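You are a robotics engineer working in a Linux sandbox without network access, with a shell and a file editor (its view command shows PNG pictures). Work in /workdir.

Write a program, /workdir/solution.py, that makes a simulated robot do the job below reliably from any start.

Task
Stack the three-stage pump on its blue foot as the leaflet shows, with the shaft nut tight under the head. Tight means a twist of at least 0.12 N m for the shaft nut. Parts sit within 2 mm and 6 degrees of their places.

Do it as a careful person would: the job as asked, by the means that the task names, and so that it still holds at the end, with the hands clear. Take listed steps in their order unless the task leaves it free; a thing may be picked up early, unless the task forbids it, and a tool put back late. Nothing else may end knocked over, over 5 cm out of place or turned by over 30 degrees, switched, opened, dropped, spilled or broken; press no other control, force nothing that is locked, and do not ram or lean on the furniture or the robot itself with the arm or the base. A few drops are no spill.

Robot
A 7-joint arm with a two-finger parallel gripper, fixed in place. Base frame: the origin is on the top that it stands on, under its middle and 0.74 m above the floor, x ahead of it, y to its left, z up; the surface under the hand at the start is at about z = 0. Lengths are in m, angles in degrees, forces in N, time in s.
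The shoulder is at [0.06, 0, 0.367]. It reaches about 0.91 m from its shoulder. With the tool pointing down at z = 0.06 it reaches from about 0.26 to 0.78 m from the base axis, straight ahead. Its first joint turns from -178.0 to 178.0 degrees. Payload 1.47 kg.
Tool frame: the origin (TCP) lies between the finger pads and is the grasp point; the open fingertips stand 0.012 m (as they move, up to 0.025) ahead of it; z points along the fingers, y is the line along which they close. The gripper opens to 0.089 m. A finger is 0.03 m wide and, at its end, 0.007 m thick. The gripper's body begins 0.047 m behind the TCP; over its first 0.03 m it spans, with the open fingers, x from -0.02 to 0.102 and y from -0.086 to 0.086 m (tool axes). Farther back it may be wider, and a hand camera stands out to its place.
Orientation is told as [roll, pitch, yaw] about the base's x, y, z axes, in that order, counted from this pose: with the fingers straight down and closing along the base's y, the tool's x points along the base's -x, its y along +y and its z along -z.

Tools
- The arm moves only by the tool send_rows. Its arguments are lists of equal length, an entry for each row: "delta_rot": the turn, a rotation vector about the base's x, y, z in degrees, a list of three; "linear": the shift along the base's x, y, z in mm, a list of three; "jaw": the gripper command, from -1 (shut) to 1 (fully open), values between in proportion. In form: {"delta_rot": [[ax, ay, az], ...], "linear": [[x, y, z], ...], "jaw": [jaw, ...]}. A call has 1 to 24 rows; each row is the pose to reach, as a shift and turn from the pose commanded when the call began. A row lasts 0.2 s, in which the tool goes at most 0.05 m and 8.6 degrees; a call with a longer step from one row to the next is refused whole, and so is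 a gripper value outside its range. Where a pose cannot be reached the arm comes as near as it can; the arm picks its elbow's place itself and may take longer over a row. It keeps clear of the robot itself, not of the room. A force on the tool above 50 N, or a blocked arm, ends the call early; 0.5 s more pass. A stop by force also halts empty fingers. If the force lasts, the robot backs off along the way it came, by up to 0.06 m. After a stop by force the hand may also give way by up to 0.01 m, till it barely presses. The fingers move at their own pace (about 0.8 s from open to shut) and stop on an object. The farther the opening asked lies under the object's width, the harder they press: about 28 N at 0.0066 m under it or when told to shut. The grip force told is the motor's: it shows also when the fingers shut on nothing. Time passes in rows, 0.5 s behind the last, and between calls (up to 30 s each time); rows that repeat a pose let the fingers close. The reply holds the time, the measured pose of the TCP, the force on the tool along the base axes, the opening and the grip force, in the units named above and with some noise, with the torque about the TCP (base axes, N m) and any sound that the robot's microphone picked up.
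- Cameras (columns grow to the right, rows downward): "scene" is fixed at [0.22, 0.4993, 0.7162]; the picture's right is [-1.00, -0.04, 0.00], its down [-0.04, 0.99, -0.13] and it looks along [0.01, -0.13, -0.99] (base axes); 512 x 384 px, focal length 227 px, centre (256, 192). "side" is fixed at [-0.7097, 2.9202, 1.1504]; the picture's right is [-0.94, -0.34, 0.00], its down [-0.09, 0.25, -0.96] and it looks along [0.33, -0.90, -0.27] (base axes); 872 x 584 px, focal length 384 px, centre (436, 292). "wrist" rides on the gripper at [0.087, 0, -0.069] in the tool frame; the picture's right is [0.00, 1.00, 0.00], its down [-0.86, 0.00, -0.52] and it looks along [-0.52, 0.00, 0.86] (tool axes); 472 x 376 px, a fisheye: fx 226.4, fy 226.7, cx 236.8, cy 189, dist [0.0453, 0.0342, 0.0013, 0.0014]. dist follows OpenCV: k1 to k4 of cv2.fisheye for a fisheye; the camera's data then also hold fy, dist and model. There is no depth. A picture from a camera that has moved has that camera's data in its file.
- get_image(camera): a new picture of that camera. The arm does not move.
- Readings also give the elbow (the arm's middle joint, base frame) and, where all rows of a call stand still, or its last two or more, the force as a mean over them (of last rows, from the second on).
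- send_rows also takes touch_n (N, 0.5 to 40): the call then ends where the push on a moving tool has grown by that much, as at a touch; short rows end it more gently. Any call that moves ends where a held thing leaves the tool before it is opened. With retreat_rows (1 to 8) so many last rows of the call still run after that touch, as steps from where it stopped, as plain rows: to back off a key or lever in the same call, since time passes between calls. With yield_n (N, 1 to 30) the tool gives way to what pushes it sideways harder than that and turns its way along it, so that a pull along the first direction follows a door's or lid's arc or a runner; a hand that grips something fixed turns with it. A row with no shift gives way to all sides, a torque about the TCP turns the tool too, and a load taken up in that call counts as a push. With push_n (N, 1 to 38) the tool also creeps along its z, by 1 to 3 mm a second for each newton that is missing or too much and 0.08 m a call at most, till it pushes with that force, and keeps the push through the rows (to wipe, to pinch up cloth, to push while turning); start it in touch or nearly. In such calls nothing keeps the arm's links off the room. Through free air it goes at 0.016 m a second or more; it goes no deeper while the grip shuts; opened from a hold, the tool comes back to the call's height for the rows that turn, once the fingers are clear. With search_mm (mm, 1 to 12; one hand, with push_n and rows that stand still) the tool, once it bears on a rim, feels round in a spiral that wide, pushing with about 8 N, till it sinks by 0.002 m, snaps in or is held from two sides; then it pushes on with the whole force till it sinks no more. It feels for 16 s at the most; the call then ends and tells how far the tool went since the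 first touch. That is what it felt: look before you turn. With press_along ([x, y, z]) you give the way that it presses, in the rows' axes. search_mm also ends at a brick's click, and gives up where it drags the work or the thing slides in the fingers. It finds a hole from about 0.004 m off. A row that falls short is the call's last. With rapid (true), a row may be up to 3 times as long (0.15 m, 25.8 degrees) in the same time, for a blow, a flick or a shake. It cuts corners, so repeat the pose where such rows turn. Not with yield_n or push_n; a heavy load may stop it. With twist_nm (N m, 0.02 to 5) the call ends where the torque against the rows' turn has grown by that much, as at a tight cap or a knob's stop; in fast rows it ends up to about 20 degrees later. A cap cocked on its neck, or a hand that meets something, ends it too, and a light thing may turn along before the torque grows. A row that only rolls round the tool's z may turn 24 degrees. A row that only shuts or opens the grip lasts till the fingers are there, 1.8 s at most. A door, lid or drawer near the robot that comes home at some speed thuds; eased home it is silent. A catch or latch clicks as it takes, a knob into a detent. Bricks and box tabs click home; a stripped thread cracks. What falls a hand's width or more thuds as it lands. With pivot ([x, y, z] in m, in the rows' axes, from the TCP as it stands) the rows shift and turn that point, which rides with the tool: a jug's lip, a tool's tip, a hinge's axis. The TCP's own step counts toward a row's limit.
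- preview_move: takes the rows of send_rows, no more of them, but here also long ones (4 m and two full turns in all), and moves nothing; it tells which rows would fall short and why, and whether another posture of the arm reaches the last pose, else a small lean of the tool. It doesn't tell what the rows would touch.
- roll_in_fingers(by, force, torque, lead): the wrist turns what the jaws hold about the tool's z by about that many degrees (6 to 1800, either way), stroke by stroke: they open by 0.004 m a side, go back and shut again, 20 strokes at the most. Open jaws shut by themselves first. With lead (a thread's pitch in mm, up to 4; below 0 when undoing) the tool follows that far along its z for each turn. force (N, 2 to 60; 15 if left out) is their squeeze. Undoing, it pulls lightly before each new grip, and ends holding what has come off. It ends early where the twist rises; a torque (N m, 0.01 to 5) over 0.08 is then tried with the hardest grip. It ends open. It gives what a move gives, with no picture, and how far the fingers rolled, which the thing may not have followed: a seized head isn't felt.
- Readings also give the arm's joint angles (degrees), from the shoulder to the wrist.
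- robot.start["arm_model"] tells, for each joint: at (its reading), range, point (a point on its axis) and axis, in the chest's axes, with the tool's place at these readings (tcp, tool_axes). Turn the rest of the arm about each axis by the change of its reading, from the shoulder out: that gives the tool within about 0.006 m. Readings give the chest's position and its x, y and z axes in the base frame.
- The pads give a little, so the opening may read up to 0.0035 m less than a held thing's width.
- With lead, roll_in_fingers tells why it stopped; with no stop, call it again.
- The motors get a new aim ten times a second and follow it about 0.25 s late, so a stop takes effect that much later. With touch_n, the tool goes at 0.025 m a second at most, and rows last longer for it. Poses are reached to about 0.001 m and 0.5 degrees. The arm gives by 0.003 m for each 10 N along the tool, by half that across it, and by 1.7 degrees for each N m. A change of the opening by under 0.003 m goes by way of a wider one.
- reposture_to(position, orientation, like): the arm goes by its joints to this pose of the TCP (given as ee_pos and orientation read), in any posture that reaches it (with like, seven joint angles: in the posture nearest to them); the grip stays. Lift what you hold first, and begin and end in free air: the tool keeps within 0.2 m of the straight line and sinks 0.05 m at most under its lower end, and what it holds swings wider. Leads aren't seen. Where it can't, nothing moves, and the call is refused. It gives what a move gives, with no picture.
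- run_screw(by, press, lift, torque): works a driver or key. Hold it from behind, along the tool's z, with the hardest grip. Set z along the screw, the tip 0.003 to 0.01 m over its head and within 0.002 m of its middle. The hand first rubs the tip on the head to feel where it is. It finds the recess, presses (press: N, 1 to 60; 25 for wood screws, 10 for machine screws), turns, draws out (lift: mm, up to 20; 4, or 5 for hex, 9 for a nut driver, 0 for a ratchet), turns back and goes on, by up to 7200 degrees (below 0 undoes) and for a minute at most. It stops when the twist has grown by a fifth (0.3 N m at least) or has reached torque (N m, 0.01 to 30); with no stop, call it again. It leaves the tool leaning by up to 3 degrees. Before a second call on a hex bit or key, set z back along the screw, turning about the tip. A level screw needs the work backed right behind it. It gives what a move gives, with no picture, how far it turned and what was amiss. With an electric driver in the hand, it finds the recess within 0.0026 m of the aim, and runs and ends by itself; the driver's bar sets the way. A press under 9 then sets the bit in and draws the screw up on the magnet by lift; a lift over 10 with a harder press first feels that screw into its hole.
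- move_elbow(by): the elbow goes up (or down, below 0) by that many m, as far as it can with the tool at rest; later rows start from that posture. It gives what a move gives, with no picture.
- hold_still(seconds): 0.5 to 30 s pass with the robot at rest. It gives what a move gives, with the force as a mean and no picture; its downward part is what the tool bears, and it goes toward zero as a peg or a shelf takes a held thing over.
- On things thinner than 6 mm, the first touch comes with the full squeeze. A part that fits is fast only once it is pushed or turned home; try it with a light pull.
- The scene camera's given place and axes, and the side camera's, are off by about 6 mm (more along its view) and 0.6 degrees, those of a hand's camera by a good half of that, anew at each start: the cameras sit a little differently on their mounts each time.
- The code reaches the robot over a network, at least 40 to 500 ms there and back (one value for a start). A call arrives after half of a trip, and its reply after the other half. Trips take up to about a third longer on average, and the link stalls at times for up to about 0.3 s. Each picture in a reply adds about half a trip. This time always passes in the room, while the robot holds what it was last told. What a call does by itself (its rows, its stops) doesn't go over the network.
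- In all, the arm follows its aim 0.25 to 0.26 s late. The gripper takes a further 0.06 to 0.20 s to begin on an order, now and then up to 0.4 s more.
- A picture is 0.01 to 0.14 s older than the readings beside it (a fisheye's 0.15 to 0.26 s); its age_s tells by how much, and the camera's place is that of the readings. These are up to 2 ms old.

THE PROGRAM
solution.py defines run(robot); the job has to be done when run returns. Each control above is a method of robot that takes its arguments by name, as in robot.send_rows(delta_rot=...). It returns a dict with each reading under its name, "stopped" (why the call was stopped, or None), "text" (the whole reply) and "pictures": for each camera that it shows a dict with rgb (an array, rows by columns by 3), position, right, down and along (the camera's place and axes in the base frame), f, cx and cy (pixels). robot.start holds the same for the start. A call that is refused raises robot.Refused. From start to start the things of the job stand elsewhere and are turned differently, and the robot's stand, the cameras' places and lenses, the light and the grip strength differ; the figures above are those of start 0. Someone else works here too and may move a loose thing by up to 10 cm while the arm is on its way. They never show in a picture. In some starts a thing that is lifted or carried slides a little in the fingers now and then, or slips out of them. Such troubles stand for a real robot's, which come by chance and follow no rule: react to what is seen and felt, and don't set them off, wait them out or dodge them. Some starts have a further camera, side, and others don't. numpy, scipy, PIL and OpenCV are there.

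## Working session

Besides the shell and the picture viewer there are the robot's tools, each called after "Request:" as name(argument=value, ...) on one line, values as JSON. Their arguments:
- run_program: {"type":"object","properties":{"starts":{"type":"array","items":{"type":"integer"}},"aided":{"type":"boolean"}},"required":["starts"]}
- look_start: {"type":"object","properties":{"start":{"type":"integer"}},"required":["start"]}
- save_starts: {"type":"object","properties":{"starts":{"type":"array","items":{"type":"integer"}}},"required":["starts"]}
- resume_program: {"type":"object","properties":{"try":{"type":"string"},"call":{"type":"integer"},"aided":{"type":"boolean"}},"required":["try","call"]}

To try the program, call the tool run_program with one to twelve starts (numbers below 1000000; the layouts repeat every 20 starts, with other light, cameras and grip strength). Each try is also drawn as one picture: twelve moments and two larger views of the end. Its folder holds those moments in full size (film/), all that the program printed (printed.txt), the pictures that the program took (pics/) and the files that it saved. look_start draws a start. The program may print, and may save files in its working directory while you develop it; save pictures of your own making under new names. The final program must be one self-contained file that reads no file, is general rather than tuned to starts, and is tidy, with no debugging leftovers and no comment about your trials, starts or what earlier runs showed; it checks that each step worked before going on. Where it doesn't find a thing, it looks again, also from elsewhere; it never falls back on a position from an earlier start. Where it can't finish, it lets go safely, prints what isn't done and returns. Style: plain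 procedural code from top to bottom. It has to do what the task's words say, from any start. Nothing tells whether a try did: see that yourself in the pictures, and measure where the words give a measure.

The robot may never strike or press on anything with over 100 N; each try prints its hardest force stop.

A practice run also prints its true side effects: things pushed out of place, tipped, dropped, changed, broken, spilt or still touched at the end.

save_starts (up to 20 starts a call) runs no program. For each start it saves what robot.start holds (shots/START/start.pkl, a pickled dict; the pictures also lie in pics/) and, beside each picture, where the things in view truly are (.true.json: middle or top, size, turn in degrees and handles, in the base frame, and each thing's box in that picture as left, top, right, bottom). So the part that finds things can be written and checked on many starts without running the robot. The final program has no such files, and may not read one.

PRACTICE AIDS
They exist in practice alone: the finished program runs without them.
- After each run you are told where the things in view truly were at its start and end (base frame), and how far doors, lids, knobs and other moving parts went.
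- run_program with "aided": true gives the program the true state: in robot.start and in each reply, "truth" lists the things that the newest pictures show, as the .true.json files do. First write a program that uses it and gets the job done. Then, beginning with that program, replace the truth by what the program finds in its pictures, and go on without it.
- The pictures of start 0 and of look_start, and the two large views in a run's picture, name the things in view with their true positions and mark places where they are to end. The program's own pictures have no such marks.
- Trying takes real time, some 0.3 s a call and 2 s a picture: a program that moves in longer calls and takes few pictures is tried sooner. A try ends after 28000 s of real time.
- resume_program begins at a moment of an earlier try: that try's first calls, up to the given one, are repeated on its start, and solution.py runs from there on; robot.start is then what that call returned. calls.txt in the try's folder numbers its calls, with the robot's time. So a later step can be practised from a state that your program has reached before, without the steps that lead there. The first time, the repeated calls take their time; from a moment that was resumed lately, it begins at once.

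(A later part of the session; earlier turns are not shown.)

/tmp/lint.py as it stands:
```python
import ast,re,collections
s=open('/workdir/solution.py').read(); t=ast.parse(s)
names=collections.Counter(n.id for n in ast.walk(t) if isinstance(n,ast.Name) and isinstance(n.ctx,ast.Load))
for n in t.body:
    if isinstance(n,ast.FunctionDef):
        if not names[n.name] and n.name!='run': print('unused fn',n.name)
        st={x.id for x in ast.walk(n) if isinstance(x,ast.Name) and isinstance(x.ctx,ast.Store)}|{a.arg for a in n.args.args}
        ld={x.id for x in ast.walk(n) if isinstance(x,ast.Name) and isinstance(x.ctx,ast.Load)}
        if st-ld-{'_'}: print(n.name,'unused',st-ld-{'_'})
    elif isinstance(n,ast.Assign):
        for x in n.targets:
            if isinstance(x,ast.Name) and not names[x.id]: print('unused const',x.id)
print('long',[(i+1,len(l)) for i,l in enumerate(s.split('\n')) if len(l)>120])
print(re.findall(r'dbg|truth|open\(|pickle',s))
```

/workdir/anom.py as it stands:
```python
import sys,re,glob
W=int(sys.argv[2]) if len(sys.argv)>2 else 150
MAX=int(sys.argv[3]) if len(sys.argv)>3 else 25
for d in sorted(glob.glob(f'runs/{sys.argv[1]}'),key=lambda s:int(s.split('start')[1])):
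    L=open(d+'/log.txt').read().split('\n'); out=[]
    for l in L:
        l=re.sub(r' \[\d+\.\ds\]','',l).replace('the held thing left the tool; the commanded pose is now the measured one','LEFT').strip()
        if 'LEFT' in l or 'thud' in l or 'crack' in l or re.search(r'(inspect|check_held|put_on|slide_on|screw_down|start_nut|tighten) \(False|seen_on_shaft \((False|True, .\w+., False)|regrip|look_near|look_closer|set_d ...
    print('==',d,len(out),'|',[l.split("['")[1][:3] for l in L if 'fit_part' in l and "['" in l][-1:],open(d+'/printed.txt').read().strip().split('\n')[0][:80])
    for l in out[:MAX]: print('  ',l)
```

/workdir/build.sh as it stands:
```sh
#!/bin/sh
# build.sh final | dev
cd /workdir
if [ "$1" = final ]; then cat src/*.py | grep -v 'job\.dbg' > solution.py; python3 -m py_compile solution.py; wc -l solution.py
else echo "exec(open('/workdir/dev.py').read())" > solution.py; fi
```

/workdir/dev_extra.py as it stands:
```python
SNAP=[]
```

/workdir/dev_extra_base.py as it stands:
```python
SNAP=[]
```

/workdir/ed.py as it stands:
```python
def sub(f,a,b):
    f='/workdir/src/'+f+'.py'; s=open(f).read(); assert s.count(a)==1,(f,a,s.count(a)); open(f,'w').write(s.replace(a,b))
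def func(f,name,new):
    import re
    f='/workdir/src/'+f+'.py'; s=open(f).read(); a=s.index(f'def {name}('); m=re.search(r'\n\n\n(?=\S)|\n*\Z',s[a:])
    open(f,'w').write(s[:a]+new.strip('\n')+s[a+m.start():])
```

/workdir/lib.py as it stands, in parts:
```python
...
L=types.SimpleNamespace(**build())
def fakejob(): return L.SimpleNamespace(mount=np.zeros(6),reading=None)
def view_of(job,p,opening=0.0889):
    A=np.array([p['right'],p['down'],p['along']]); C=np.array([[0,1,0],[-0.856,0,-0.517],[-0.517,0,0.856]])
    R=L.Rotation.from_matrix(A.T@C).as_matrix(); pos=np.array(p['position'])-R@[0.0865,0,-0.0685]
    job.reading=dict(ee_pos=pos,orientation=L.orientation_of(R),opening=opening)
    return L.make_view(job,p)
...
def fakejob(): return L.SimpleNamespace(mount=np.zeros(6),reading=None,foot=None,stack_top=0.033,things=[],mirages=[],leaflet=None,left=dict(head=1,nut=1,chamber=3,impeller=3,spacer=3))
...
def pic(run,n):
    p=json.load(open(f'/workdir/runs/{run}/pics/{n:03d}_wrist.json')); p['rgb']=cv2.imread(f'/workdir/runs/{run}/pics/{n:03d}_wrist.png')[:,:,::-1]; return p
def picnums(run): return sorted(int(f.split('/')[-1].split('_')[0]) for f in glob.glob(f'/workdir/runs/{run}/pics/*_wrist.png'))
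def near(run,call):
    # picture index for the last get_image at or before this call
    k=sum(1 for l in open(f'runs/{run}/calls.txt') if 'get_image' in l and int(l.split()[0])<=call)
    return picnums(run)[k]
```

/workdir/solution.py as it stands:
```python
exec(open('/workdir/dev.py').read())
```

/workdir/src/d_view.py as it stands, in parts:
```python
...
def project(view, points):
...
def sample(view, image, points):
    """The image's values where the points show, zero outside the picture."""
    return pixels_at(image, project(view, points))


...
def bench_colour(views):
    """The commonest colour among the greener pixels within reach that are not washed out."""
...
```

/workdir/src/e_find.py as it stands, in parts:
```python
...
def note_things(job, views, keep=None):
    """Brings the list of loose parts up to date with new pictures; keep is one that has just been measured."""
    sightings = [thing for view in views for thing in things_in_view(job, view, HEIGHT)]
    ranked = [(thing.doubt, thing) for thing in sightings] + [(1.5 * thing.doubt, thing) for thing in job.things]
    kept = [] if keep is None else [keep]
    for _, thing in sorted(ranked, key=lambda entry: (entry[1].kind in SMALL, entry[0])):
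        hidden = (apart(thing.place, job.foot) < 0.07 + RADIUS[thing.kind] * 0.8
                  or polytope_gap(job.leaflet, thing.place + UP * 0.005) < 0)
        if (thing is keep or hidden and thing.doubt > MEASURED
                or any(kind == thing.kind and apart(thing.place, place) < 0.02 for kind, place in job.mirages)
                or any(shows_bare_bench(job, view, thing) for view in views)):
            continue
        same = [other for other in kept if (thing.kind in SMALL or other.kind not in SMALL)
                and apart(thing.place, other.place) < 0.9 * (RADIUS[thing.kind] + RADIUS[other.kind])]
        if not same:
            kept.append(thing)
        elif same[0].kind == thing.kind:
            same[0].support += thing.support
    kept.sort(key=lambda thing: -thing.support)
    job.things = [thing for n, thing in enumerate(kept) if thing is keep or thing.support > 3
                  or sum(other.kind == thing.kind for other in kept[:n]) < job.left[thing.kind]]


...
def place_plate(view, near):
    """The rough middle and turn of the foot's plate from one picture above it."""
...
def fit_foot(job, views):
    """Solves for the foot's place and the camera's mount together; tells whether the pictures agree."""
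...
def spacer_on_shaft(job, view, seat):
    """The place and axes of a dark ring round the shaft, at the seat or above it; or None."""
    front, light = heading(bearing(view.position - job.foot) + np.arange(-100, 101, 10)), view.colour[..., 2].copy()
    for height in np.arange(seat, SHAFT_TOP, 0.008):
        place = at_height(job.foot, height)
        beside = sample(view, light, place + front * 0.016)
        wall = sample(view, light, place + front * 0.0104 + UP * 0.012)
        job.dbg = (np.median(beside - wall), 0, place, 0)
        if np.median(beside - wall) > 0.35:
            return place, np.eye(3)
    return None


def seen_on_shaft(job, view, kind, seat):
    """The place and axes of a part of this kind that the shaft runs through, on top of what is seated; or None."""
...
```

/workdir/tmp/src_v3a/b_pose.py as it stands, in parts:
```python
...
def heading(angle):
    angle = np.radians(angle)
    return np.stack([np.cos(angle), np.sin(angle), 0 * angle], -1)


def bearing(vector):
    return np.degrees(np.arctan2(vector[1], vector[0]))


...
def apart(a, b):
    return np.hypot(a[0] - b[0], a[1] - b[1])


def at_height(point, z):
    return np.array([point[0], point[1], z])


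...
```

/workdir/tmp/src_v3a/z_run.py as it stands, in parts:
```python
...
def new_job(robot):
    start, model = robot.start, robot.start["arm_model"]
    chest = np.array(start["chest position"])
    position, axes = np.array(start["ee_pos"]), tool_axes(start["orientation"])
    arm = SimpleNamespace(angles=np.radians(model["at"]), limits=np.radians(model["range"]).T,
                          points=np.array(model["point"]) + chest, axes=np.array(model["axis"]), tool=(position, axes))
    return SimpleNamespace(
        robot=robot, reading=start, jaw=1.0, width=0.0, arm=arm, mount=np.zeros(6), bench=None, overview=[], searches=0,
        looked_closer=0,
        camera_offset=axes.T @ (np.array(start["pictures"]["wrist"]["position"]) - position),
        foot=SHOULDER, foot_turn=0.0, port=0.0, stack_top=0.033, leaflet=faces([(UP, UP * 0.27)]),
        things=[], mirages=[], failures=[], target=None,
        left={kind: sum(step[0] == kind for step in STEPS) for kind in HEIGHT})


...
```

```bash
cd /workdir && python3 t_light.py
```

```text
219
light median 4.745 low [(762, 4.431), (460, 4.443), (425, 4.454), (557, 4.477), (760, 4.5)] high [(783, 5.004), (417, 5.011), (19, 5.011), (775, 5.03), (606, 5.361)]
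green median 0.104 low [(614, 0.076), (511, 0.078), (417, 0.079), (19, 0.079), (761, 0.081)] high [(428, 0.127), (1, 0.127), (766, 0.13), (784, 0.13), (14, 0.13)]
warm median 0.060 low [(772, -0.027), (614, -0.014), (734, -0.013), (406, -0.004), (794, 0.0)] high [(204, 0.107), (409, 0.116), (710, 0.119), (728, 0.12), (618, 0.134)]
grain median 0.587 low [(762, 0.515), (744, 0.521), (416, 0.526), (763, 0.526), (778, 0.527)] high [(783, 0.702), (775, 0.706), (603, 0.732), (606, 1.006), (794, 1.057)]
sharp median 3.557 low [(768, 2.239), (441, 2.363), (729, 2.4), (744, 2.417), (415, 2.462)] high [(603, 4.968), (216, 4.972), (740, 5.12), (706, 5.185), (780, 5.406)]
```

```bash
cd /workdir && ./build.sh final && python3 /tmp/lint.py && cp solution.py tmp/final_v3b.py && rm -rf tmp/src_v3b && cp -r src tmp/src_v3b && cp dev_extra_base.py dev_extra.py && ./build.sh dev
```

```text
1601 solution.py
long []
[]
```

Request:
run_program(starts=[606,762,772,794,768,780,775,728], aided=true)

```text
start 606: the program ran to its end; ended at 875 s after 532 calls; force stops 0; side effects: none; picture: runs/064_start606/film.png
truly, at the start (base frame, m): shaft spacer middle [0.447, 0.138, 0.008], turned 164.0 degrees; stage chamber middle [0.53, 0.085, 0.019], turned 141.0 degrees; stage impeller middle [0.48, -0.347, 0.008], turned -49.0 degrees; shaft spacer middle [0.418, 0.063, 0.008], turned -89.0 degrees; stage chamber middle [0.269, 0.126, 0.019], turned 120.0 degrees; stage impeller middle [0.755, -0.158, 0.008], turned 83.0 degrees; shaft spacer middle [0.653, -0.108, 0.008], turned 176.0 degrees; stage chamber middle [0.383, -0.224, 0.019], turned 108.0 degrees; stage impeller middle [0.579, -0.181, 0.008], turned -27.0 degrees; pump head middle [0.629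, -0.299, 0.019], turned 145.0 degrees; shaft nut middle [0.322, 0.01, 0.008], turned 121.0 degrees
truly, at the end (base frame, m): stage chamber middle [0.47, -0.074, 0.047], turned 119.0 degrees; stage impeller middle [0.47, -0.074, 0.079], turned -49.0 degrees; stage chamber middle [0.47, -0.075, 0.111], turned 141.0 degrees; stage impeller middle [0.47, -0.074, 0.111], turned 71.0 degrees; stage chamber middle [0.47, -0.075, 0.079], turned 135.0 degrees; pump head middle [0.47, -0.075, 0.143], turned 160.0 degrees; shaft nut middle [0.47, -0.074, 0.126], turned 46.0 degrees
calls 532 previews 54

start 762: the program ran to its end; ended at 839 s after 499 calls; force stops 0; side effects: none; picture: runs/064_start762/film.png
truly, at the start (base frame, m): shaft spacer middle [0.466, 0.015, 0.008], turned 20.0 degrees; stage chamber middle [0.49, 0.115, 0.019], turned -42.0 degrees; stage impeller middle [0.42, -0.275, 0.008], turned -76.0 degrees; shaft spacer middle [0.419, 0.048, 0.008], turned 122.0 degrees; stage chamber middle [0.417, 0.238, 0.019], turned 31.0 degrees; stage impeller middle [0.65, 0.009, 0.008], turned 1.0 degrees; shaft spacer middle [0.609, 0.091, 0.008], turned 30.0 degrees; stage chamber middle [0.284, -0.115, 0.019], turned 161.0 degrees; stage impeller middle [0.715, -0.102, 0.008], turned -149.0 degrees; pump head middle [0.6, -0.427, 0.019], turned 94.0 degrees; shaft nut middle [0.546, -0.261, 0.008], turned -98.0 degrees
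truly, at the end (base frame, m): stage chamber middle [0.541, -0.074, 0.047], turned -66.0 degrees; stage chamber middle [0.541, -0.074, 0.079], turned -10.0 degrees; stage chamber middle [0.541, -0.074, 0.111], turned 119.0 degrees; stage impeller middle [0.541, -0.074, 0.111], turned -166.0 degrees; pump head middle [0.541, -0.074, 0.143], turned 116.0 degrees; shaft nut middle [0.541, -0.074, 0.126], turned -132.0 degrees; leaflet middle [0.728, 0.177, 0.133], turned -47.0 degrees
calls 499 previews 55

start 772: the program ran to its end; ended at 843 s after 493 calls; force stops 0; side effects: none; picture: runs/064_start772/film.png
truly, at the start (base frame, m): shaft spacer middle [0.357, 0.112, 0.008], turned 92.0 degrees; stage chamber middle [0.242, 0.455, 0.019], turned -179.0 degrees; stage impeller middle [0.501, 0.47, 0.008], turned -92.0 degrees; shaft spacer middle [0.37, 0.206, 0.008], turned 31.0 degrees; stage chamber middle [0.104, 0.437, 0.019], turned 147.0 degrees; stage impeller middle [0.759, 0.391, 0.008], turned 95.0 degrees; shaft spacer middle [0.204, 0.164, 0.008], turned 114.0 degrees; stage chamber middle [0.108, 0.251, 0.019], turned 27.0 degrees; stage impeller middle [0.626, 0.347, 0.008], turned 133.0 degrees; pump head middle [0.785, 0.24, 0.019], turned -137.0 degrees; shaft nut middle [0.249, 0.369, 0.008], turned -79.0 degrees
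truly, at the end (base frame, m): stage chamber middle [0.385, 0.33, 0.047], turned 159.0 degrees; stage chamber middle [0.385, 0.33, 0.079], turned 108.0 degrees; stage impeller middle [0.385, 0.33, 0.111], turned 117.0 degrees; stage chamber middle [0.385, 0.33, 0.111], turned 53.0 degrees; pump head middle [0.386, 0.329, 0.143], turned -109.0 degrees; shaft nut middle [0.385, 0.33, 0.126], turned -140.0 degrees; leaflet middle [0.41, 0.641, 0.133], turned -2.0 degrees
calls 493 previews 53

start 794: the program ran to its end; ended at 996 s after 507 calls; force stops 0; side effects: none; picture: runs/064_start794/film.png
truly, at the start (base frame, m): shaft spacer middle [0.193, -0.192, 0.008], turned -83.0 degrees; stage chamber middle [0.465, 0.018, 0.019], turned 75.0 degrees; stage impeller middle [0.606, -0.083, 0.008], turned -114.0 degrees; shaft spacer middle [0.347, -0.101, 0.008], turned 129.0 degrees; stage chamber middle [0.193, 0.103, 0.019], turned 162.0 degrees; stage impeller middle [0.765, -0.362, 0.008], turned -45.0 degrees; shaft spacer middle [0.306, -0.225, 0.008], turned -133.0 degrees; stage chamber middle [0.242, -0.046, 0.019], turned -15.0 degrees; stage impeller middle [0.747, -0.189, 0.008], turned 106.0 degrees; pump head middle [0.652, -0.435, 0.019], turned -13.0 degrees; shaft nut middle [0.553, -0.393, 0.008], turned 22.0 degrees; leaflet middle [0.651, 0.107, 0.133], turned -46.0 degrees
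truly, at the end (base frame, m): stage chamber middle [0.47, -0.145, 0.047], turned 53.0 degrees; stage chamber middle [0.471, -0.145, 0.111], turned 14.0 degrees; stage impeller middle [0.47, -0.145, 0.111], turned -49.0 degrees; stage chamber middle [0.47, -0.145, 0.079], turned -111.0 degrees; pump head middle [0.471, -0.146, 0.143], turned 5.0 degrees; shaft nut middle [0.47, -0.145, 0.126], turned 34.0 degrees; leaflet middle [0.651, 0.107, 0.133], turned -46.0 degrees
calls 507 previews 55

start 768: the program ran to its end; ended at 846 s after 505 calls; force stops 0; side effects: none; picture: runs/064_start768/film.png
truly, at the start (base frame, m): shaft spacer middle [0.482, 0.427, 0.008], turned 89.0 degrees; stage chamber middle [0.297, 0.41, 0.019], turned 103.0 degrees; stage impeller middle [0.416, 0.138, 0.008], turned -34.0 degrees; shaft spacer middle [0.673, 0.284, 0.008], turned -1.0 degrees; stage chamber middle [0.172, 0.454, 0.019], turned -84.0 degrees; stage impeller middle [0.596, 0.222, 0.008], turned -176.0 degrees; shaft spacer middle [0.692, 0.161, 0.008], turned -29.0 degrees; stage chamber middle [0.172, 0.195, 0.019], turned 67.0 degrees; stage impeller middle [0.766, 0.265, 0.008], turned 171.0 degrees; pump head middle [0.768, 0.432, 0.019], turned -24.0 degrees; shaft nut middle [0.558, 0.374, 0.008], turned 129.0 degrees
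truly, at the end (base frame, m): stage chamber middle [0.435, 0.33, 0.047], turned 85.0 degrees; stage chamber middle [0.436, 0.33, 0.079], turned -120.0 degrees; stage chamber middle [0.436, 0.33, 0.111], turned -25.0 degrees; stage impeller middle [0.435, 0.33, 0.111], turned 177.0 degrees; pump head middle [0.435, 0.331, 0.143], turned -15.0 degrees; shaft nut middle [0.435, 0.33, 0.126], turned 101.0 degrees; leaflet middle [0.512, 0.635, 0.133], turned -5.0 degrees
calls 505 previews 52

start 780: the program ran to its end; ended at 881 s after 510 calls; force stops 0; side effects: none; picture: runs/064_start780/film.png
truly, at the start (base frame, m): shaft spacer middle [0.441, 0.343, 0.008], turned -147.0 degrees; stage chamber middle [0.149, 0.392, 0.019], turned -137.0 degrees; stage impeller middle [0.484, 0.272, 0.008], turned 98.0 degrees; shaft spacer middle [0.348, 0.634, 0.008], turned 90.0 degrees; stage chamber middle [0.475, 0.578, 0.019], turned 128.0 degrees; stage impeller middle [0.278, -0.054, 0.008], turned -73.0 degrees; shaft spacer middle [0.404, 0.4, 0.008], turned 31.0 degrees; stage chamber middle [0.31, 0.408, 0.019], turned -153.0 degrees; stage impeller middle [0.457, 0.152, 0.008], turned -159.0 degrees; pump head middle [0.192, 0.127, 0.019], turned 67.0 degrees; shaft nut middle [0.362, -0.077, 0.008], turned -78.0 degrees; leaflet middle [0.648, 0.286, 0.133], turned -92.0 degrees
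truly, at the end (base frame, m): stage chamber middle [0.33, 0.265, 0.079], turned 162.0 degrees; stage impeller middle [0.33, 0.265, 0.047], turned 147.0 degrees; stage chamber middle [0.33, 0.265, 0.111], turned 91.0 degrees; stage impeller middle [0.33, 0.265, 0.111], turned -33.0 degrees; stage chamber middle [0.33, 0.265, 0.047], turned 166.0 degrees; pump head middle [0.329, 0.265, 0.143], turned 10.0 degrees; shaft nut middle [0.33, 0.265, 0.126], turned -81.0 degrees; leaflet middle [0.648, 0.286, 0.133], turned -92.0 degrees
calls 510 previews 56

start 775: the program ran to its end; ended at 1056 s after 545 calls; force stops 0; side effects: none; picture: runs/064_start775/film.png
truly, at the start (base frame, m): shaft spacer middle [0.288, 0.285, 0.008], turned 0.0 degrees; stage chamber middle [0.215, 0.385, 0.019], turned 111.0 degrees; stage impeller middle [0.342, 0.456, 0.008], turned -177.0 degrees; shaft spacer middle [0.454, 0.229, 0.008], turned 141.0 degrees; stage chamber middle [0.278, 0.109, 0.019], turned -31.0 degrees; stage impeller middle [0.59, 0.387, 0.008], turned -150.0 degrees; shaft spacer middle [0.49, 0.293, 0.008], turned -39.0 degrees; stage chamber middle [0.185, 0.243, 0.019], turned 5.0 degrees; stage impeller middle [0.557, 0.085, 0.008], turned 42.0 degrees; pump head middle [0.736, 0.355, 0.019], turned -113.0 degrees; shaft nut middle [0.784, 0.229, 0.008], turned 134.0 degrees; leaflet middle [0.344, 0.629, 0.133], turned 0.0 degrees
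truly, at the end (base frame, m): stage chamber middle [0.385, 0.33, 0.047], turned 85.0 degrees; stage impeller middle [0.385, 0.33, 0.047], turned 176.0 degrees; stage chamber middle [0.385, 0.33, 0.111], turned 62.0 degrees; stage chamber middle [0.386, 0.33, 0.079], turned -72.0 degrees; stage impeller middle [0.385, 0.33, 0.111], turned 57.0 degrees; pump head middle [0.386, 0.33, 0.143], turned -98.0 degrees; shaft nut middle [0.385, 0.33, 0.126], turned 95.0 degrees; leaflet middle [0.344, 0.629, 0.133], turned 0.0 degrees
calls 545 previews 61

start 728: the program ran to its end; ended at 894 s after 512 calls; force stops 0; side effects: none; picture: runs/064_start728/film.png
truly, at the start (base frame, m): shaft spacer middle [0.482, 0.427, 0.008], turned 89.0 degrees; stage chamber middle [0.297, 0.41, 0.019], turned 103.0 degrees; stage impeller middle [0.416, 0.138, 0.008], turned -34.0 degrees; shaft spacer middle [0.673, 0.284, 0.008], turned -1.0 degrees; stage chamber middle [0.172, 0.454, 0.019], turned -84.0 degrees; stage impeller middle [0.596, 0.222, 0.008], turned -176.0 degrees; shaft spacer middle [0.692, 0.161, 0.008], turned -29.0 degrees; stage chamber middle [0.172, 0.195, 0.019], turned 67.0 degrees; stage impeller middle [0.766, 0.265, 0.008], turned 171.0 degrees; pump head middle [0.768, 0.432, 0.019], turned -24.0 degrees; shaft nut middle [0.558, 0.374, 0.008], turned 129.0 degrees
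truly, at the end (base frame, m): stage chamber middle [0.435, 0.33, 0.047], turned 84.0 degrees; stage impeller middle [0.435, 0.33, 0.047], turned -1.0 degrees; stage chamber middle [0.435, 0.329, 0.079], turned -121.0 degrees; stage chamber middle [0.435, 0.329, 0.111], turned -27.0 degrees; stage impeller middle [0.435, 0.33, 0.111], turned 177.0 degrees; pump head middle [0.436, 0.329, 0.143], turned -15.0 degrees; shaft nut middle [0.435, 0.33, 0.126], turned 96.0 degrees; leaflet middle [0.512, 0.635, 0.133], turned -5.0 degrees
calls 512 previews 63
```

```bash
cd /workdir; python3 anom.py '059_start*' 170 14
```

```text
(no output)
```

```bash
cd /workdir && python3 anom.py '064_start*' 170 12 | grep -v LOWELBOW; grep -h "tighten" runs/064_*/log.txt runs/058_*/log.txt | sed 's/.*tighten \[[0-9.]*s\]//' | cut -c1-90 | tr '\n' ';'; echo; for d in runs/064_* runs/058_*; do grep -h "seen_on_shaft.*'spacer'" $d/log.txt | sed -E "s/.*'spacer', (True|False), \[([-0-9.]*),.*/\2/" | tr '\n' ' '; done
```

```text
== runs/064_start606 0 | ['hea'] calls 532 previews 54
== runs/064_start728 6 | ['hea'] calls 512 previews 63
   #170 row 8: LEFT [] [558.5, 248.2, 88.0] [-0.1, 0.9, -0.4] 0.0001
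   #170 t260 put_on (False, [0.055])
   #176 t267 look_near [('spa', 0.481, 0.426, 12.7), ('spa', 0.677, 0.183, 1.0), ([0.482, 0.427, 0.008], 0), ([0.435, 0.33, 0.031], 0), ([0.678, 0.184, 0.008], 0)]
   #332 t502 plan_grip None
   #336 t507 look_closer [('imp', 0.764, 0.263, 18.3), ('nut', 0.557, 0.378, 15.3), ('hea', 0.759, 0.419, 10.1), ('cha', 0.172, 0.195, 6.9)]
== runs/064_start762 2 | ['hea'] calls 499 previews 55
   #64 t83 inspect (False, 'spacer', [0.06, 0.13], None, [466.7, 12.6, 0.0], None, 'TRUE [419.0, 48.0, 8.0] yaw 122.0 tilt 0')
   #68 t88 look_near [('spa', 0.608, 0.09, 12.4), ('spa', 0.419, 0.047, 7.2), ('spa', 0.378, -0.013, 1.0), ([0.378, -0.012, 0.008], 0), ([0.419, 0.048, 0.008], 0), ([0.609, 
== runs/064_start768 4 | ['hea'] calls 505 previews 52
   #225 t337 put_on (False, [0.071])
   #231 t344 look_near [('imp', 0.765, 0.265, 15.7), ('imp', 0.594, 0.224, 1.0), ([0.435, 0.33, 0.047], 0), ([0.594, 0.225, 0.008], 0), ([0.766, 0.265, 0.008], 0)]
   #290 t431 plan_grip None
   #294 t435 look_closer [('imp', 0.764, 0.265, 16.7), ('nut', 0.559, 0.373, 15.2), ('hea', 0.768, 0.428, 9.5), ('cha', 0.172, 0.195, 7.4)]
== runs/064_start772 0 | ['hea'] calls 493 previews 53
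== runs/064_start775 12 | ['hea'] calls 545 previews 61
   #143 t257 inspect (False, 'impeller', [0.09], None, [341.5, 453.9, 0.0], None, 'TRUE [262.0, 422.0, 8.0] yaw 178.0 tilt 0')
   #151 t266 look_near [('imp', 0.59, 0.387, 10.4), ('imp', 0.556, 0.084, 7.2), ('imp', 0.261, 0.422, 0.9), ([0.262, 0.422, 0.008], 0), ([0.59, 0.387, 0.008], 0), ([0.557, 0
   #427 t735 set_down (True, [])
== runs/064_start780 2 | ['hea'] calls 510 previews 56
   #237 t362 inspect (False, 'impeller', [0.07], None, [456.9, 155.5, 0.0], None, 'TRUE [381.0, 144.0, 8.0] yaw -162.0 tilt 0')
   #241 t366 look_near [('imp', 0.279, -0.051, 5.8), ('imp', 0.381, 0.146, 0.9), ([0.33, 0.265, 0.047], 0), ([0.278, -0.054, 0.008], 0), ([0.381, 0.144, 0.008], 0)]
== runs/064_start794 0 | ['hea'] calls 507 previews 55
 ((0.178), [0.15, 0.18, 0.18, 19.0]); ((0.177), [0.16, 0.18, 0.17, 18.5]); ((0.16399999999999998), [0.16, 0.15, 0.16, 18.5]); ((0.13000000000000003), [0.12, 0.13, 0.13, 0.11, 0.12, 0.12, 18.9]); ((0.16599999999999998), [0.15, 0.16, 0.17, 18.9]); ((0.15), [0.1, 0.15, 0.14, 18.6]); ((0.17400000000000002), [0.13, 0.15, 0.17, 18.5]); ((0.16399999999999998), [0.13, 0.14, 0.16, 19.0]); ((0.162), [0.15, 0.16, 0.16, 18.6]); ((0.196), [0.12, 0.17, 0.2, 19.0]); ((0.16699999999999998), [0.15, 0.16, 0.17, 18.6]); ((0.14699999999999996), [0.13, 0.15, 0.14, 18.8]); ((0.152), [0.12, 0.12, 0.13, 0.14, 0.13, 0.15, 18.6]); ((0.16999999999999998), [0.13, 0.14, 0.17, 18.6]); ((0.16699999999999998), [0.13, 0.16, 0.17, 18.6]); ((0.14300000000000002), [0.12, 0.14, 0.14, 18.6]); ((0.14700000000000002), [0.13, 0.15, 0.14, 18.7]); ((0.16699999999999998), [0.17, 0.17, 0.15, 18.5]); ((0.145), [0.12, 0.12, 0.12, 0.13, 0.14, 18.8]);
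0.63 0.88 0.85 0.56 0.94 0.95 0.56 0.77 0.96 0.39 0.61 0.76 0.48 0.81 0.89 0.58 0.85 0.97 0.73 1.16 1.24 0.62 0.71 0.78 0.6 1.14 1.16 0.61 1.14 1.37 0.57 0.78 0.03 0.84 0.74 0.97 0.92 0.57 0.71 0.73 0.59 0.89 0.88 0.58 0.85 0.83 0.66 0.87 0.9 0.69 0.76 0.83 0.57 0.84 0.86 0.56 0.99 0.94 
```

```bash
cd /workdir && cat > t_sp.py <<'E'
from lib import *
import re,os
pos,neg=[],[]
for f in sorted(glob.glob('runs/0[3-6]*/log.txt')):
    run=f.split('/')[1]; T=open(f).read()
    m=re.search(r'measure_foot \[.*?s\] \((\[.*?\]), .*?(\[.*?\])',T)
    if not m or T.startswith('RESUME'): continue
    j=fakejob(); j.foot=np.array(eval(m.group(1)))/1000; j.mount=np.array(eval(m.group(2)))/[1e3,1e3,1e3,1,1,1]; stage=0
    for l in T.split('\n'):
        if 'fit_part' in l and "'spacer'" in l: stage+=1
        if 'seen_on_shaft' in l and "'spacer'" in l and stage<3:
            ok='(True' in l
            if ok and stage>0: continue
            try: v=view_of(j,pic(run,near(run,int(l.split()[0][1:]))),0.034)
            except Exception as e: continue
            front,light=L.heading(L.bearing(v.position-j.foot)+np.arange(-100,101,10)),v.colour[...,2].copy()
            c=[np.median(L.sample(v,light,L.at_height(j.foot,h)+front*0.016)-L.sample(v,light,L.at_height(j.foot,h)+front*0.0104+L.UP*0.012)) for h in np.arange(0.023+0.032*stage,0.132,0.008)]
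            (pos if ok else neg).append((round(float(c[0] if ok else max(c)),2),round(float(c[0]),2),int(np.argmax(c)),stage,run))
print(len(pos),sorted(pos)[:8]); print(len(neg),sorted(neg)[-10:])
E
timeout 250 python3 t_sp.py
```

```text
75 [(-0.02, -0.02, 6, 0, '046_start520'), (-0.02, -0.02, 6, 0, '046_start534'), (0.0, 0.0, 0, 0, '046_start521'), (0.0, 0.0, 0, 0, '046_start530'), (0.0, 0.0, 0, 0, '046_start536'), (0.0, 0.0, 0, 0, '054_start547'), (0.0, 0.0, 0, 0, '054_start550'), (0.32, 0.32, 7, 0, '046_start526')]
38 [(0.15, 0.13, 1, 1, '036_start426'), (0.15, 0.15, 0, 1, '046_start527'), (0.15, 0.15, 0, 2, '033_start419'), (0.15, 0.15, 0, 2, '054_start541'), (0.16, 0.07, 1, 2, '054_start550'), (0.16, 0.15, 1, 1, '046_start520'), (0.17, 0.17, 0, 1, '054_start544'), (0.18, 0.16, 1, 1, '036_start426'), (0.23, 0.11, 12, 0, '036_start420'), (4.5, -0.04, 9, 1, '046_start530')]
```

```bash
cd /workdir && PYTHONPATH=/workdir python3 - <<'E'
from ed import *
sub('e_find','if np.median(beside - wall) > 0.35:','if np.median(beside - wall) > 0.3:')
sub('z_run','''        robot=robot, reading=start, jaw=1.0, width=0.0, arm=arm, mount=np.zeros(6), bench=None, overview=[], searches=0,
        looked_closer=0,
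''','''        robot=robot, reading=start, jaw=1.0, width=0.0, arm=arm, mount=np.zeros(6), bench=None,
''')
sub('z_run','''        things=[], mirages=[], failures=[], target=None,
''','''        overview=[], things=[], mirages=[], failures=[], target=None, searches=0, looked_closer=0,
''')
sub('e_find','''        hidden = (apart(thing.place, job.foot) < 0.07 + RADIUS[thing.kind] * 0.8''','''        hidden = (apart(thing.place, job.foot) < 0.07 + RADIUS[thing.kind] * 0.8''')
E
./build.sh final && python3 /tmp/lint.py && grep -nE "dbg|open\(|truth|print\(" solution.py; cp solution.py tmp/final_v3.py && rm -rf tmp/src_v3 && cp -r src tmp/src_v3
```

```text
1600 solution.py
long []
[]
1459:                    print(f"The nut is as tight as the grip allows, but its twist reads only {twist:.2f} N m.")
1600:        print(f"Stopped: {trouble}. Not put on: {', '.join(kind for kind, _ in STEPS[done:])}.")
```

Request:
run_program(starts=[801,803,804,805,807,809,810,811,813,816,817,818])

```text
start 801: the program ran to its end; ended at 1681 s after 1121 calls; force stops 0; side effects: none; picture: runs/065_start801/film.png
truly, at the start (base frame, m): shaft spacer middle [0.311, -0.272, 0.008], turned -7.0 degrees; stage chamber middle [0.16, -0.548, 0.019], turned 90.0 degrees; stage impeller middle [0.381, -0.375, 0.008], turned 83.0 degrees; shaft spacer middle [0.301, -0.468, 0.008], turned -143.0 degrees; stage chamber middle [0.2, -0.759, 0.019], turned -98.0 degrees; stage impeller middle [0.156, -0.437, 0.008], turned -73.0 degrees; shaft spacer middle [0.362, -0.215, 0.008], turned 111.0 degrees; stage chamber middle [0.339, -0.626, 0.019], turned 106.0 degrees; stage impeller middle [0.331, 0.092, 0.008], turned -92.0 degrees; pump head middle [0.219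, 0.03, 0.019], turned 82.0 degrees; shaft nut middle [0.358, -0.502, 0.008], turned -133.0 degrees
truly, at the end (base frame, m): stage chamber middle [0.271, -0.365, 0.047], turned 109.0 degrees; stage impeller middle [0.27, -0.365, 0.063], turned 85.0 degrees; shaft spacer middle [0.301, -0.468, 0.008], turned -143.0 degrees; stage chamber middle [0.2, -0.759, 0.019], turned -98.0 degrees; stage chamber middle [0.339, -0.626, 0.019], turned 106.0 degrees; stage impeller middle [0.27, -0.365, 0.079], turned 30.0 degrees; pump head middle [0.219, 0.03, 0.019], turned 82.0 degrees; shaft nut middle [0.358, -0.502, 0.008], turned -133.0 degrees; leaflet middle [-0.045, -0.458, 0.133], turned 93.0 degrees
Stopped: the impeller could not be put on. Not put on: impeller, spacer, chamber, impeller, spacer, chamber, impeller, nut, head.

start 803: the program ran to its end; ended at 891 s after 495 calls; force stops 0; side effects: none; picture: runs/065_start803/film.png
truly, at the start (base frame, m): shaft spacer middle [0.591, 0.16, 0.008], turned -77.0 degrees; stage chamber middle [0.275, 0.346, 0.019], turned -54.0 degrees; stage impeller middle [0.487, 0.141, 0.008], turned -153.0 degrees; shaft spacer middle [0.274, 0.498, 0.008], turned -169.0 degrees; stage chamber middle [0.079, 0.307, 0.019], turned 125.0 degrees; stage impeller middle [0.449, 0.46, 0.008], turned 82.0 degrees; shaft spacer middle [0.727, 0.257, 0.008], turned 118.0 degrees; stage chamber middle [0.306, 0.108, 0.019], turned 109.0 degrees; stage impeller middle [0.65, 0.289, 0.008], turned -90.0 degrees; pump head middle [0.748, 0.436, 0.019], turned 118.0 degrees; shaft nut middle [0.613, 0.216, 0.008], turned 147.0 degrees
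truly, at the end (base frame, m): stage chamber middle [0.435, 0.33, 0.047], turned -70.0 degrees; stage chamber middle [0.435, 0.33, 0.079], turned 37.0 degrees; stage chamber middle [0.435, 0.33, 0.111], turned 68.0 degrees; stage impeller middle [0.435, 0.33, 0.111], turned -61.0 degrees; pump head middle [0.435, 0.33, 0.143], turned 127.0 degrees; shaft nut middle [0.435, 0.33, 0.126], turned 156.0 degrees; leaflet middle [0.498, 0.633, 0.133], turned -2.0 degrees

start 804: the program ran to its end; ended at 894 s after 484 calls; force stops 0; side effects: none; picture: runs/065_start804/film.png
truly, at the start (base frame, m): shaft spacer middle [0.64, 0.41, 0.008], turned -16.0 degrees; stage chamber middle [0.278, 0.351, 0.019], turned 156.0 degrees; stage impeller middle [0.616, 0.157, 0.008], turned -106.0 degrees; shaft spacer middle [0.179, 0.339, 0.008], turned -120.0 degrees; stage chamber middle [0.065, 0.414, 0.019], turned -17.0 degrees; stage impeller middle [0.547, 0.309, 0.008], turned -85.0 degrees; shaft spacer middle [0.595, 0.432, 0.008], turned -179.0 degrees; stage chamber middle [0.379, 0.114, 0.019], turned 50.0 degrees; stage impeller middle [0.667, 0.273, 0.008], turned -110.0 degrees; pump head middle [0.774, 0.441, 0.019], turned -86.0 degrees; shaft nut middle [0.477, 0.204, 0.008], turned 169.0 degrees; leaflet middle [0.487, 0.595, 0.133], turned 3.0 degrees
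truly, at the end (base frame, m): stage chamber middle [0.435, 0.33, 0.047], turned 136.0 degrees; stage chamber middle [0.436, 0.33, 0.111], turned -65.0 degrees; stage impeller middle [0.435, 0.33, 0.111], turned -123.0 degrees; stage chamber middle [0.436, 0.33, 0.079], turned 104.0 degrees; pump head middle [0.436, 0.33, 0.143], turned -82.0 degrees; shaft nut middle [0.435, 0.33, 0.126], turned 156.0 degrees; leaflet middle [0.487, 0.595, 0.133], turned 3.0 degrees

start 805: the program ran to its end; ended at 833 s after 502 calls; force stops 0; side effects: none; picture: runs/065_start805/film.png
truly, at the start (base frame, m): shaft spacer middle [0.553, 0.28, 0.008], turned -36.0 degrees; stage chamber middle [0.238, 0.275, 0.019], turned -155.0 degrees; stage impeller middle [0.486, 0.147, 0.008], turned -106.0 degrees; shaft spacer middle [0.418, 0.463, 0.008], turned -91.0 degrees; stage chamber middle [0.034, 0.303, 0.019], turned 73.0 degrees; stage impeller middle [0.742, 0.397, 0.008], turned 157.0 degrees; shaft spacer middle [0.482, 0.219, 0.008], turned -166.0 degrees; stage chamber middle [0.363, 0.17, 0.019], turned 88.0 degrees; stage impeller middle [0.564, 0.448, 0.008], turned -98.0 degrees; pump head middle [0.779, 0.168, 0.019], turned -85.0 degrees; shaft nut middle [0.346, 0.433, 0.008], turned -147.0 degrees
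truly, at the end (base frame, m): stage chamber middle [0.435, 0.33, 0.079], turned 146.0 degrees; stage chamber middle [0.436, 0.33, 0.111], turned -24.0 degrees; stage impeller middle [0.435, 0.33, 0.111], turned 180.0 degrees; stage chamber middle [0.435, 0.33, 0.047], turned 73.0 degrees; pump head middle [0.436, 0.33, 0.143], turned -47.0 degrees; shaft nut middle [0.435, 0.33, 0.126], turned 157.0 degrees; leaflet middle [0.391, 0.645, 0.133], turned 1.0 degrees

start 807: the program ran to its end; ended at 799 s after 453 calls; force stops 0; side effects: none; picture: runs/065_start807/film.png
truly, at the start (base frame, m): shaft spacer middle [0.319, -0.732, 0.008], turned -177.0 degrees; stage chamber middle [0.172, -0.64, 0.019], turned 174.0 degrees; stage impeller middle [0.302, -0.109, 0.008], turned -145.0 degrees; shaft spacer middle [0.132, -0.466, 0.008], turned 77.0 degrees; stage chamber middle [0.205, -0.785, 0.019], turned 176.0 degrees; stage impeller middle [0.141, -0.219, 0.008], turned -178.0 degrees; shaft spacer middle [0.273, -0.333, 0.008], turned -11.0 degrees; stage chamber middle [0.338, -0.617, 0.019], turned 85.0 degrees; stage impeller middle [0.422, -0.38, 0.008], turned -59.0 degrees; pump head middle [0.437, -0.115, 0.019], turned -113.0 degrees; shaft nut middle [0.37, -0.273, 0.008], turned -159.0 degrees
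truly, at the end (base frame, m): stage chamber middle [0.27, -0.464, 0.079], turned -171.0 degrees; stage impeller middle [0.27, -0.465, 0.111], turned -152.0 degrees; stage chamber middle [0.27, -0.465, 0.111], turned -170.0 degrees; stage chamber middle [0.27, -0.464, 0.047], turned 84.0 degrees; stage impeller middle [0.27, -0.465, 0.047], turned -92.0 degrees; pump head middle [0.271, -0.465, 0.143], turned -163.0 degrees; shaft nut middle [0.27, -0.465, 0.126], turned 169.0 degrees; leaflet middle [-0.028, -0.449, 0.133], turned 95.0 degrees

start 809: the program ran to its end; ended at 908 s after 484 calls; force stops 0; side effects: none; picture: runs/065_start809/film.png
truly, at the start (base frame, m): shaft spacer middle [0.549, 0.264, 0.008], turned -108.0 degrees; stage chamber middle [0.301, 0.407, 0.019], turned 6.0 degrees; stage impeller middle [0.446, 0.16, 0.008], turned -33.0 degrees; shaft spacer middle [0.556, 0.363, 0.008], turned 119.0 degrees; stage chamber middle [0.142, 0.381, 0.019], turned 97.0 degrees; stage impeller middle [0.648, 0.506, 0.008], turned -132.0 degrees; shaft spacer middle [0.325, 0.196, 0.008], turned -65.0 degrees; stage chamber middle [0.195, 0.26, 0.019], turned 0.0 degrees; stage impeller middle [0.754, 0.401, 0.008], turned 98.0 degrees; pump head middle [0.67, 0.269, 0.019], turned 52.0 degrees; shaft nut middle [0.379, 0.43, 0.008], turned -106.0 degrees
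truly, at the end (base frame, m): stage chamber middle [0.435, 0.33, 0.047], turned -13.0 degrees; stage chamber middle [0.435, 0.329, 0.079], turned 62.0 degrees; stage chamber middle [0.435, 0.329, 0.111], turned 40.0 degrees; stage impeller middle [0.435, 0.33, 0.111], turned 117.0 degrees; pump head middle [0.436, 0.329, 0.143], turned 70.0 degrees; shaft nut middle [0.435, 0.33, 0.126], turned -153.0 degrees; leaflet middle [0.341, 0.628, 0.133], turned 5.0 degrees

start 810: the program ran to its end; ended at 2460 s after 1186 calls; force stops 0; side effects: none; picture: runs/065_start810/film.png
truly, at the start (base frame, m): shaft spacer middle [0.351, 0.275, 0.008], turned 133.0 degrees; stage chamber middle [0.253, -0.112, 0.019], turned 143.0 degrees; stage impeller middle [0.314, -0.236, 0.008], turned -111.0 degrees; shaft spacer middle [0.472, 0.154, 0.008], turned -9.0 degrees; stage chamber middle [0.349, 0.448, 0.019], turned 76.0 degrees; stage impeller middle [0.557, -0.006, 0.008], turned -130.0 degrees; shaft spacer middle [0.277, 0.128, 0.008], turned -67.0 degrees; stage chamber middle [0.178, 0.252, 0.019], turned -10.0 degrees; stage impeller middle [0.733, -0.068, 0.008], turned -10.0 degrees; pump head middle [0.576, -0.259, 0.019], turned -51.0 degrees; shaft nut middle [0.603, 0.068, 0.008], turned -179.0 degrees
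truly, at the end (base frame, m): shaft spacer middle [0.351, 0.275, 0.008], turned 133.0 degrees; stage chamber middle [0.253, -0.112, 0.019], turned 143.0 degrees; stage impeller middle [0.314, -0.236, 0.008], turned -111.0 degrees; stage chamber middle [0.4, 0.068, 0.047], turned -17.0 degrees; stage impeller middle [0.4, 0.067, 0.047], turned -166.0 degrees; shaft spacer middle [0.277, 0.128, 0.008], turned -67.0 degrees; stage chamber middle [0.178, 0.252, 0.019], turned -10.0 degrees; stage impeller middle [0.4, 0.067, 0.063], turned -46.0 degrees; pump head middle [0.576, -0.259, 0.019], turned -51.0 degrees; shaft nut middle [0.603, 0.068, 0.008], turned -179.0 degrees
Stopped: the impeller could not be put on. Not put on: impeller, spacer, chamber, impeller, spacer, chamber, impeller, nut, head.

start 811: the program ran to its end; ended at 891 s after 502 calls; force stops 0; side effects: none; picture: runs/065_start811/film.png
truly, at the start (base frame, m): shaft spacer middle [0.235, -0.046, 0.008], turned -4.0 degrees; stage chamber middle [0.461, 0.132, 0.019], turned -163.0 degrees; stage impeller middle [0.594, 0.06, 0.008], turned 63.0 degrees; shaft spacer middle [0.385, 0.064, 0.008], turned 150.0 degrees; stage chamber middle [0.224, 0.181, 0.019], turned 85.0 degrees; stage impeller middle [0.614, -0.125, 0.008], turned -87.0 degrees; shaft spacer middle [0.526, -0.308, 0.008], turned 139.0 degrees; stage chamber middle [0.333, -0.017, 0.019], turned -59.0 degrees; stage impeller middle [0.726, -0.226, 0.008], turned -78.0 degrees; pump head middle [0.559, -0.399, 0.019], turned -62.0 degrees; shaft nut middle [0.446, -0.15, 0.008], turned -128.0 degrees
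truly, at the end (base frame, m): stage chamber middle [0.506, -0.039, 0.047], turned 173.0 degrees; stage impeller middle [0.506, -0.039, 0.047], turned 13.0 degrees; stage chamber middle [0.506, -0.04, 0.111], turned -42.0 degrees; stage chamber middle [0.506, -0.039, 0.079], turned 1.0 degrees; stage impeller middle [0.506, -0.039, 0.111], turned -47.0 degrees; pump head middle [0.506, -0.04, 0.143], turned -31.0 degrees; shaft nut middle [0.506, -0.039, 0.126], turned -130.0 degrees; leaflet middle [0.744, 0.16, 0.133], turned -40.0 degrees

start 813: the program ran to its end; ended at 941 s after 485 calls; force stops 0; side effects: none; picture: runs/065_start813/film.png
truly, at the start (base frame, m): shaft spacer middle [0.609, 0.33, 0.008], turned -11.0 degrees; stage chamber middle [0.389, 0.357, 0.019], turned -180.0 degrees; stage impeller middle [0.687, 0.314, 0.008], turned -102.0 degrees; shaft spacer middle [0.563, 0.325, 0.008], turned 23.0 degrees; stage chamber middle [0.267, 0.221, 0.019], turned 39.0 degrees; stage impeller middle [0.74, 0.075, 0.008], turned 118.0 degrees; shaft spacer middle [0.609, 0.209, 0.008], turned 144.0 degrees; stage chamber middle [0.289, 0.029, 0.019], turned 132.0 degrees; stage impeller middle [0.48, 0.007, 0.008], turned 64.0 degrees; pump head middle [0.874, 0.141, 0.019], turned -77.0 degrees; shaft nut middle [0.597, 0.281, 0.008], turned -10.0 degrees
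truly, at the end (base frame, m): stage chamber middle [0.485, 0.23, 0.047], turned 159.0 degrees; stage chamber middle [0.485, 0.229, 0.079], turned -25.0 degrees; stage impeller middle [0.485, 0.23, 0.111], turned 119.0 degrees; stage chamber middle [0.486, 0.23, 0.111], turned 79.0 degrees; stage impeller middle [0.485, 0.23, 0.047], turned 118.0 degrees; pump head middle [0.486, 0.229, 0.143], turned -58.0 degrees; shaft nut middle [0.485, 0.23, 0.126], turned -39.0 degrees; leaflet middle [0.578, 0.539, 0.133], turned -4.0 degrees

start 816: the program ran to its end; ended at 817 s after 516 calls; force stops 0; side effects: none; picture: runs/065_start816/film.png
truly, at the start (base frame, m): shaft spacer middle [0.625, 0.394, 0.008], turned 126.0 degrees; stage chamber middle [0.699, 0.164, 0.019], turned 113.0 degrees; stage impeller middle [0.383, 0.109, 0.008], turned 116.0 degrees; shaft spacer middle [0.484, 0.117, 0.008], turned -18.0 degrees; stage chamber middle [0.806, 0.012, 0.019], turned -107.0 degrees; stage impeller middle [0.277, 0.459, 0.008], turned 99.0 degrees; shaft spacer middle [0.116, 0.294, 0.008], turned 54.0 degrees; stage chamber middle [0.774, 0.365, 0.019], turned 167.0 degrees; stage impeller middle [0.498, 0.381, 0.008], turned -29.0 degrees; pump head middle [0.268, 0.265, 0.019], turned -140.0 degrees; shaft nut middle [0.371, 0.292, 0.008], turned 111.0 degrees; leaflet middle [0.448, -0.066, 0.133], turned -176.0 degrees
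truly, at the end (base frame, m): stage chamber middle [0.515, 0.22, 0.047], turned 125.0 degrees; stage impeller middle [0.515, 0.22, 0.079], turned 177.0 degrees; stage chamber middle [0.515, 0.22, 0.111], turned -68.0 degrees; stage impeller middle [0.515, 0.22, 0.111], turned 55.0 degrees; stage chamber middle [0.515, 0.22, 0.079], turned 168.0 degrees; stage impeller middle [0.515, 0.219, 0.047], turned -61.0 degrees; pump head middle [0.516, 0.22, 0.143], turned -121.0 degrees; shaft nut middle [0.515, 0.22, 0.126], turned 86.0 degrees; leaflet middle [0.448, -0.066, 0.133], turned -176.0 degrees

start 817: the program ran to its end; ended at 884 s after 517 calls; force stops 0; side effects: none; picture: runs/065_start817/film.png
truly, at the start (base frame, m): shaft spacer middle [0.303, -0.127, 0.008], turned -134.0 degrees; stage chamber middle [0.361, 0.113, 0.019], turned 14.0 degrees; stage impeller middle [0.597, -0.034, 0.008], turned 177.0 degrees; shaft spacer middle [0.37, -0.194, 0.008], turned 85.0 degrees; stage chamber middle [0.239, 0.322, 0.019], turned 114.0 degrees; stage impeller middle [0.225, -0.188, 0.008], turned -93.0 degrees; shaft spacer middle [0.267, 0.012, 0.008], turned -111.0 degrees; stage chamber middle [0.225, 0.167, 0.019], turned -45.0 degrees; stage impeller middle [0.707, -0.105, 0.008], turned 67.0 degrees; pump head middle [0.749, -0.265, 0.019], turned -52.0 degrees; shaft nut middle [0.531, -0.085, 0.008], turned -93.0 degrees
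truly, at the end (base frame, m): stage chamber middle [0.435, -0.039, 0.047], turned -28.0 degrees; stage chamber middle [0.435, -0.04, 0.079], turned 31.0 degrees; stage impeller middle [0.435, -0.039, 0.111], turned -166.0 degrees; stage chamber middle [0.435, -0.04, 0.111], turned -142.0 degrees; pump head middle [0.436, -0.04, 0.143], turned -83.0 degrees; shaft nut middle [0.435, -0.039, 0.126], turned -71.0 degrees

start 818: the program ran to its end; ended at 911 s after 551 calls; force stops 0; side effects: none; picture: runs/065_start818/film.png
truly, at the start (base frame, m): shaft spacer middle [0.14, 0.226, 0.008], turned -153.0 degrees; stage chamber middle [0.268, 0.41, 0.019], turned 69.0 degrees; stage impeller middle [0.454, 0.37, 0.008], turned 109.0 degrees; shaft spacer middle [0.386, 0.098, 0.008], turned -70.0 degrees; stage chamber middle [0.074, 0.416, 0.019], turned 2.0 degrees; stage impeller middle [0.597, 0.357, 0.008], turned -33.0 degrees; shaft spacer middle [0.709, 0.381, 0.008], turned 71.0 degrees; stage chamber middle [-0.088, 0.367, 0.019], turned 135.0 degrees; stage impeller middle [0.556, 0.068, 0.008], turned -146.0 degrees; pump head middle [0.686, 0.111, 0.019], turned 116.0 degrees; shaft nut middle [0.491, 0.196, 0.008], turned 127.0 degrees
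truly, at the end (base frame, m): stage chamber middle [0.335, 0.28, 0.047], turned 37.0 degrees; stage chamber middle [0.336, 0.279, 0.079], turned -53.0 degrees; stage chamber middle [0.335, 0.28, 0.111], turned 83.0 degrees; stage impeller middle [0.335, 0.28, 0.111], turned -62.0 degrees; pump head middle [0.336, 0.28, 0.143], turned 120.0 degrees; shaft nut middle [0.335, 0.28, 0.126], turned 101.0 degrees; leaflet middle [0.342, 0.589, 0.133], turned 2.0 degrees
```

```bash
cd /workdir && cat > t_imp.py <<'E'
from lib import *
import sys
def setup(run,foot):
    j=fakejob(); j.foot=np.array([*foot,0.]); ns=picnums(run)[1:]
    vs=[view_of(j,pic(run,k)) for k in ns[:22]]; j.bench=L.bench_colour(vs[:7])
    ms=[v for v in vs if 0.25<v.position[2]<0.33 and L.apart(v.position,j.foot)<0.02][:4]
    j.foot,j.foot_turn=L.place_plate(ms[0],j.foot); ok=L.fit_foot(j,ms); print(run,len(ms),ok,j.foot,np.round(j.mount,4),j.bench)
    return j,ns
if __name__=='__main__':
  tiles=[]
  for run,foot in (('065_start801',(0.27,-0.365)),('065_start810',(0.4,0.0675))):
    j,ns=setup(run,foot); n=0
    for k in ns:
        p=pic(run,k); pos=np.array(p['position'])
        if abs(pos[2]-0.29)<0.012 and abs(L.apart(pos,j.foot)-0.07)<0.012:
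            v=view_of(j,p,0.034); n+=1
            if n>=3:
                r=L.seen_on_shaft(j,v,'impeller',0.039); print(k,r is not None,np.round(j.dbg[:2],2),np.round((j.dbg[2]-j.foot)*1000,1),round(j.dbg[3],1))
            if 2<=n<=5:
                u,w=L.project(v,j.foot+L.UP*0.06).round().astype(int); im=cv2.copyMakeBorder(v.lens['rgb'],60,60,60,60,0)[w:w+120,u:u+120]
                tiles.append(cv2.resize(im,None,fx=3,fy=3,interpolation=cv2.INTER_CUBIC))
            if n==7: break
  cv2.imwrite('tmp/m.png',np.vstack([np.hstack(tiles[:4]),np.hstack(tiles[4:8])])[:,:,::-1])
E
python3 t_imp.py
```

```text
065_start801 4 True [ 0.27031237 -0.36453017  0.        ] [ 1.000e-03 -1.000e-04 -1.100e-03 -3.880e-02  3.636e-01 -4.560e-02] [0.12125813 0.04783013 4.974797  ]
180 False [0.54 0.17] [ 0.1 -0.1 39.3] 0.8
266 False [0.87 0.15] [-0.   0.1 56.6] 0.8
477 False [0.92 0.17] [-0.   0.1 70.6] 2.6
065_start810 4 True [0.39999628 0.06689933 0.        ] [ 0.0012  0.0004  0.0039 -0.0454  0.0612 -0.0086] [0.08832291 0.06527897 4.9089937 ]
191 False [0.24 0.55] [-0.000e+00  1.000e-01  1.262e+02] 1.8
286 True [1.08 1.  ] [ 0.  -0.  54.7] 1.9
352 True [0.94 1.  ] [-0.1  0.1 55.4] 0.7
426 True [0.99 1.  ] [-0.  -0.  56.5] 1.4
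500 True [0.98 1.  ] [ 0.  -0.  56.4] 1.5
```

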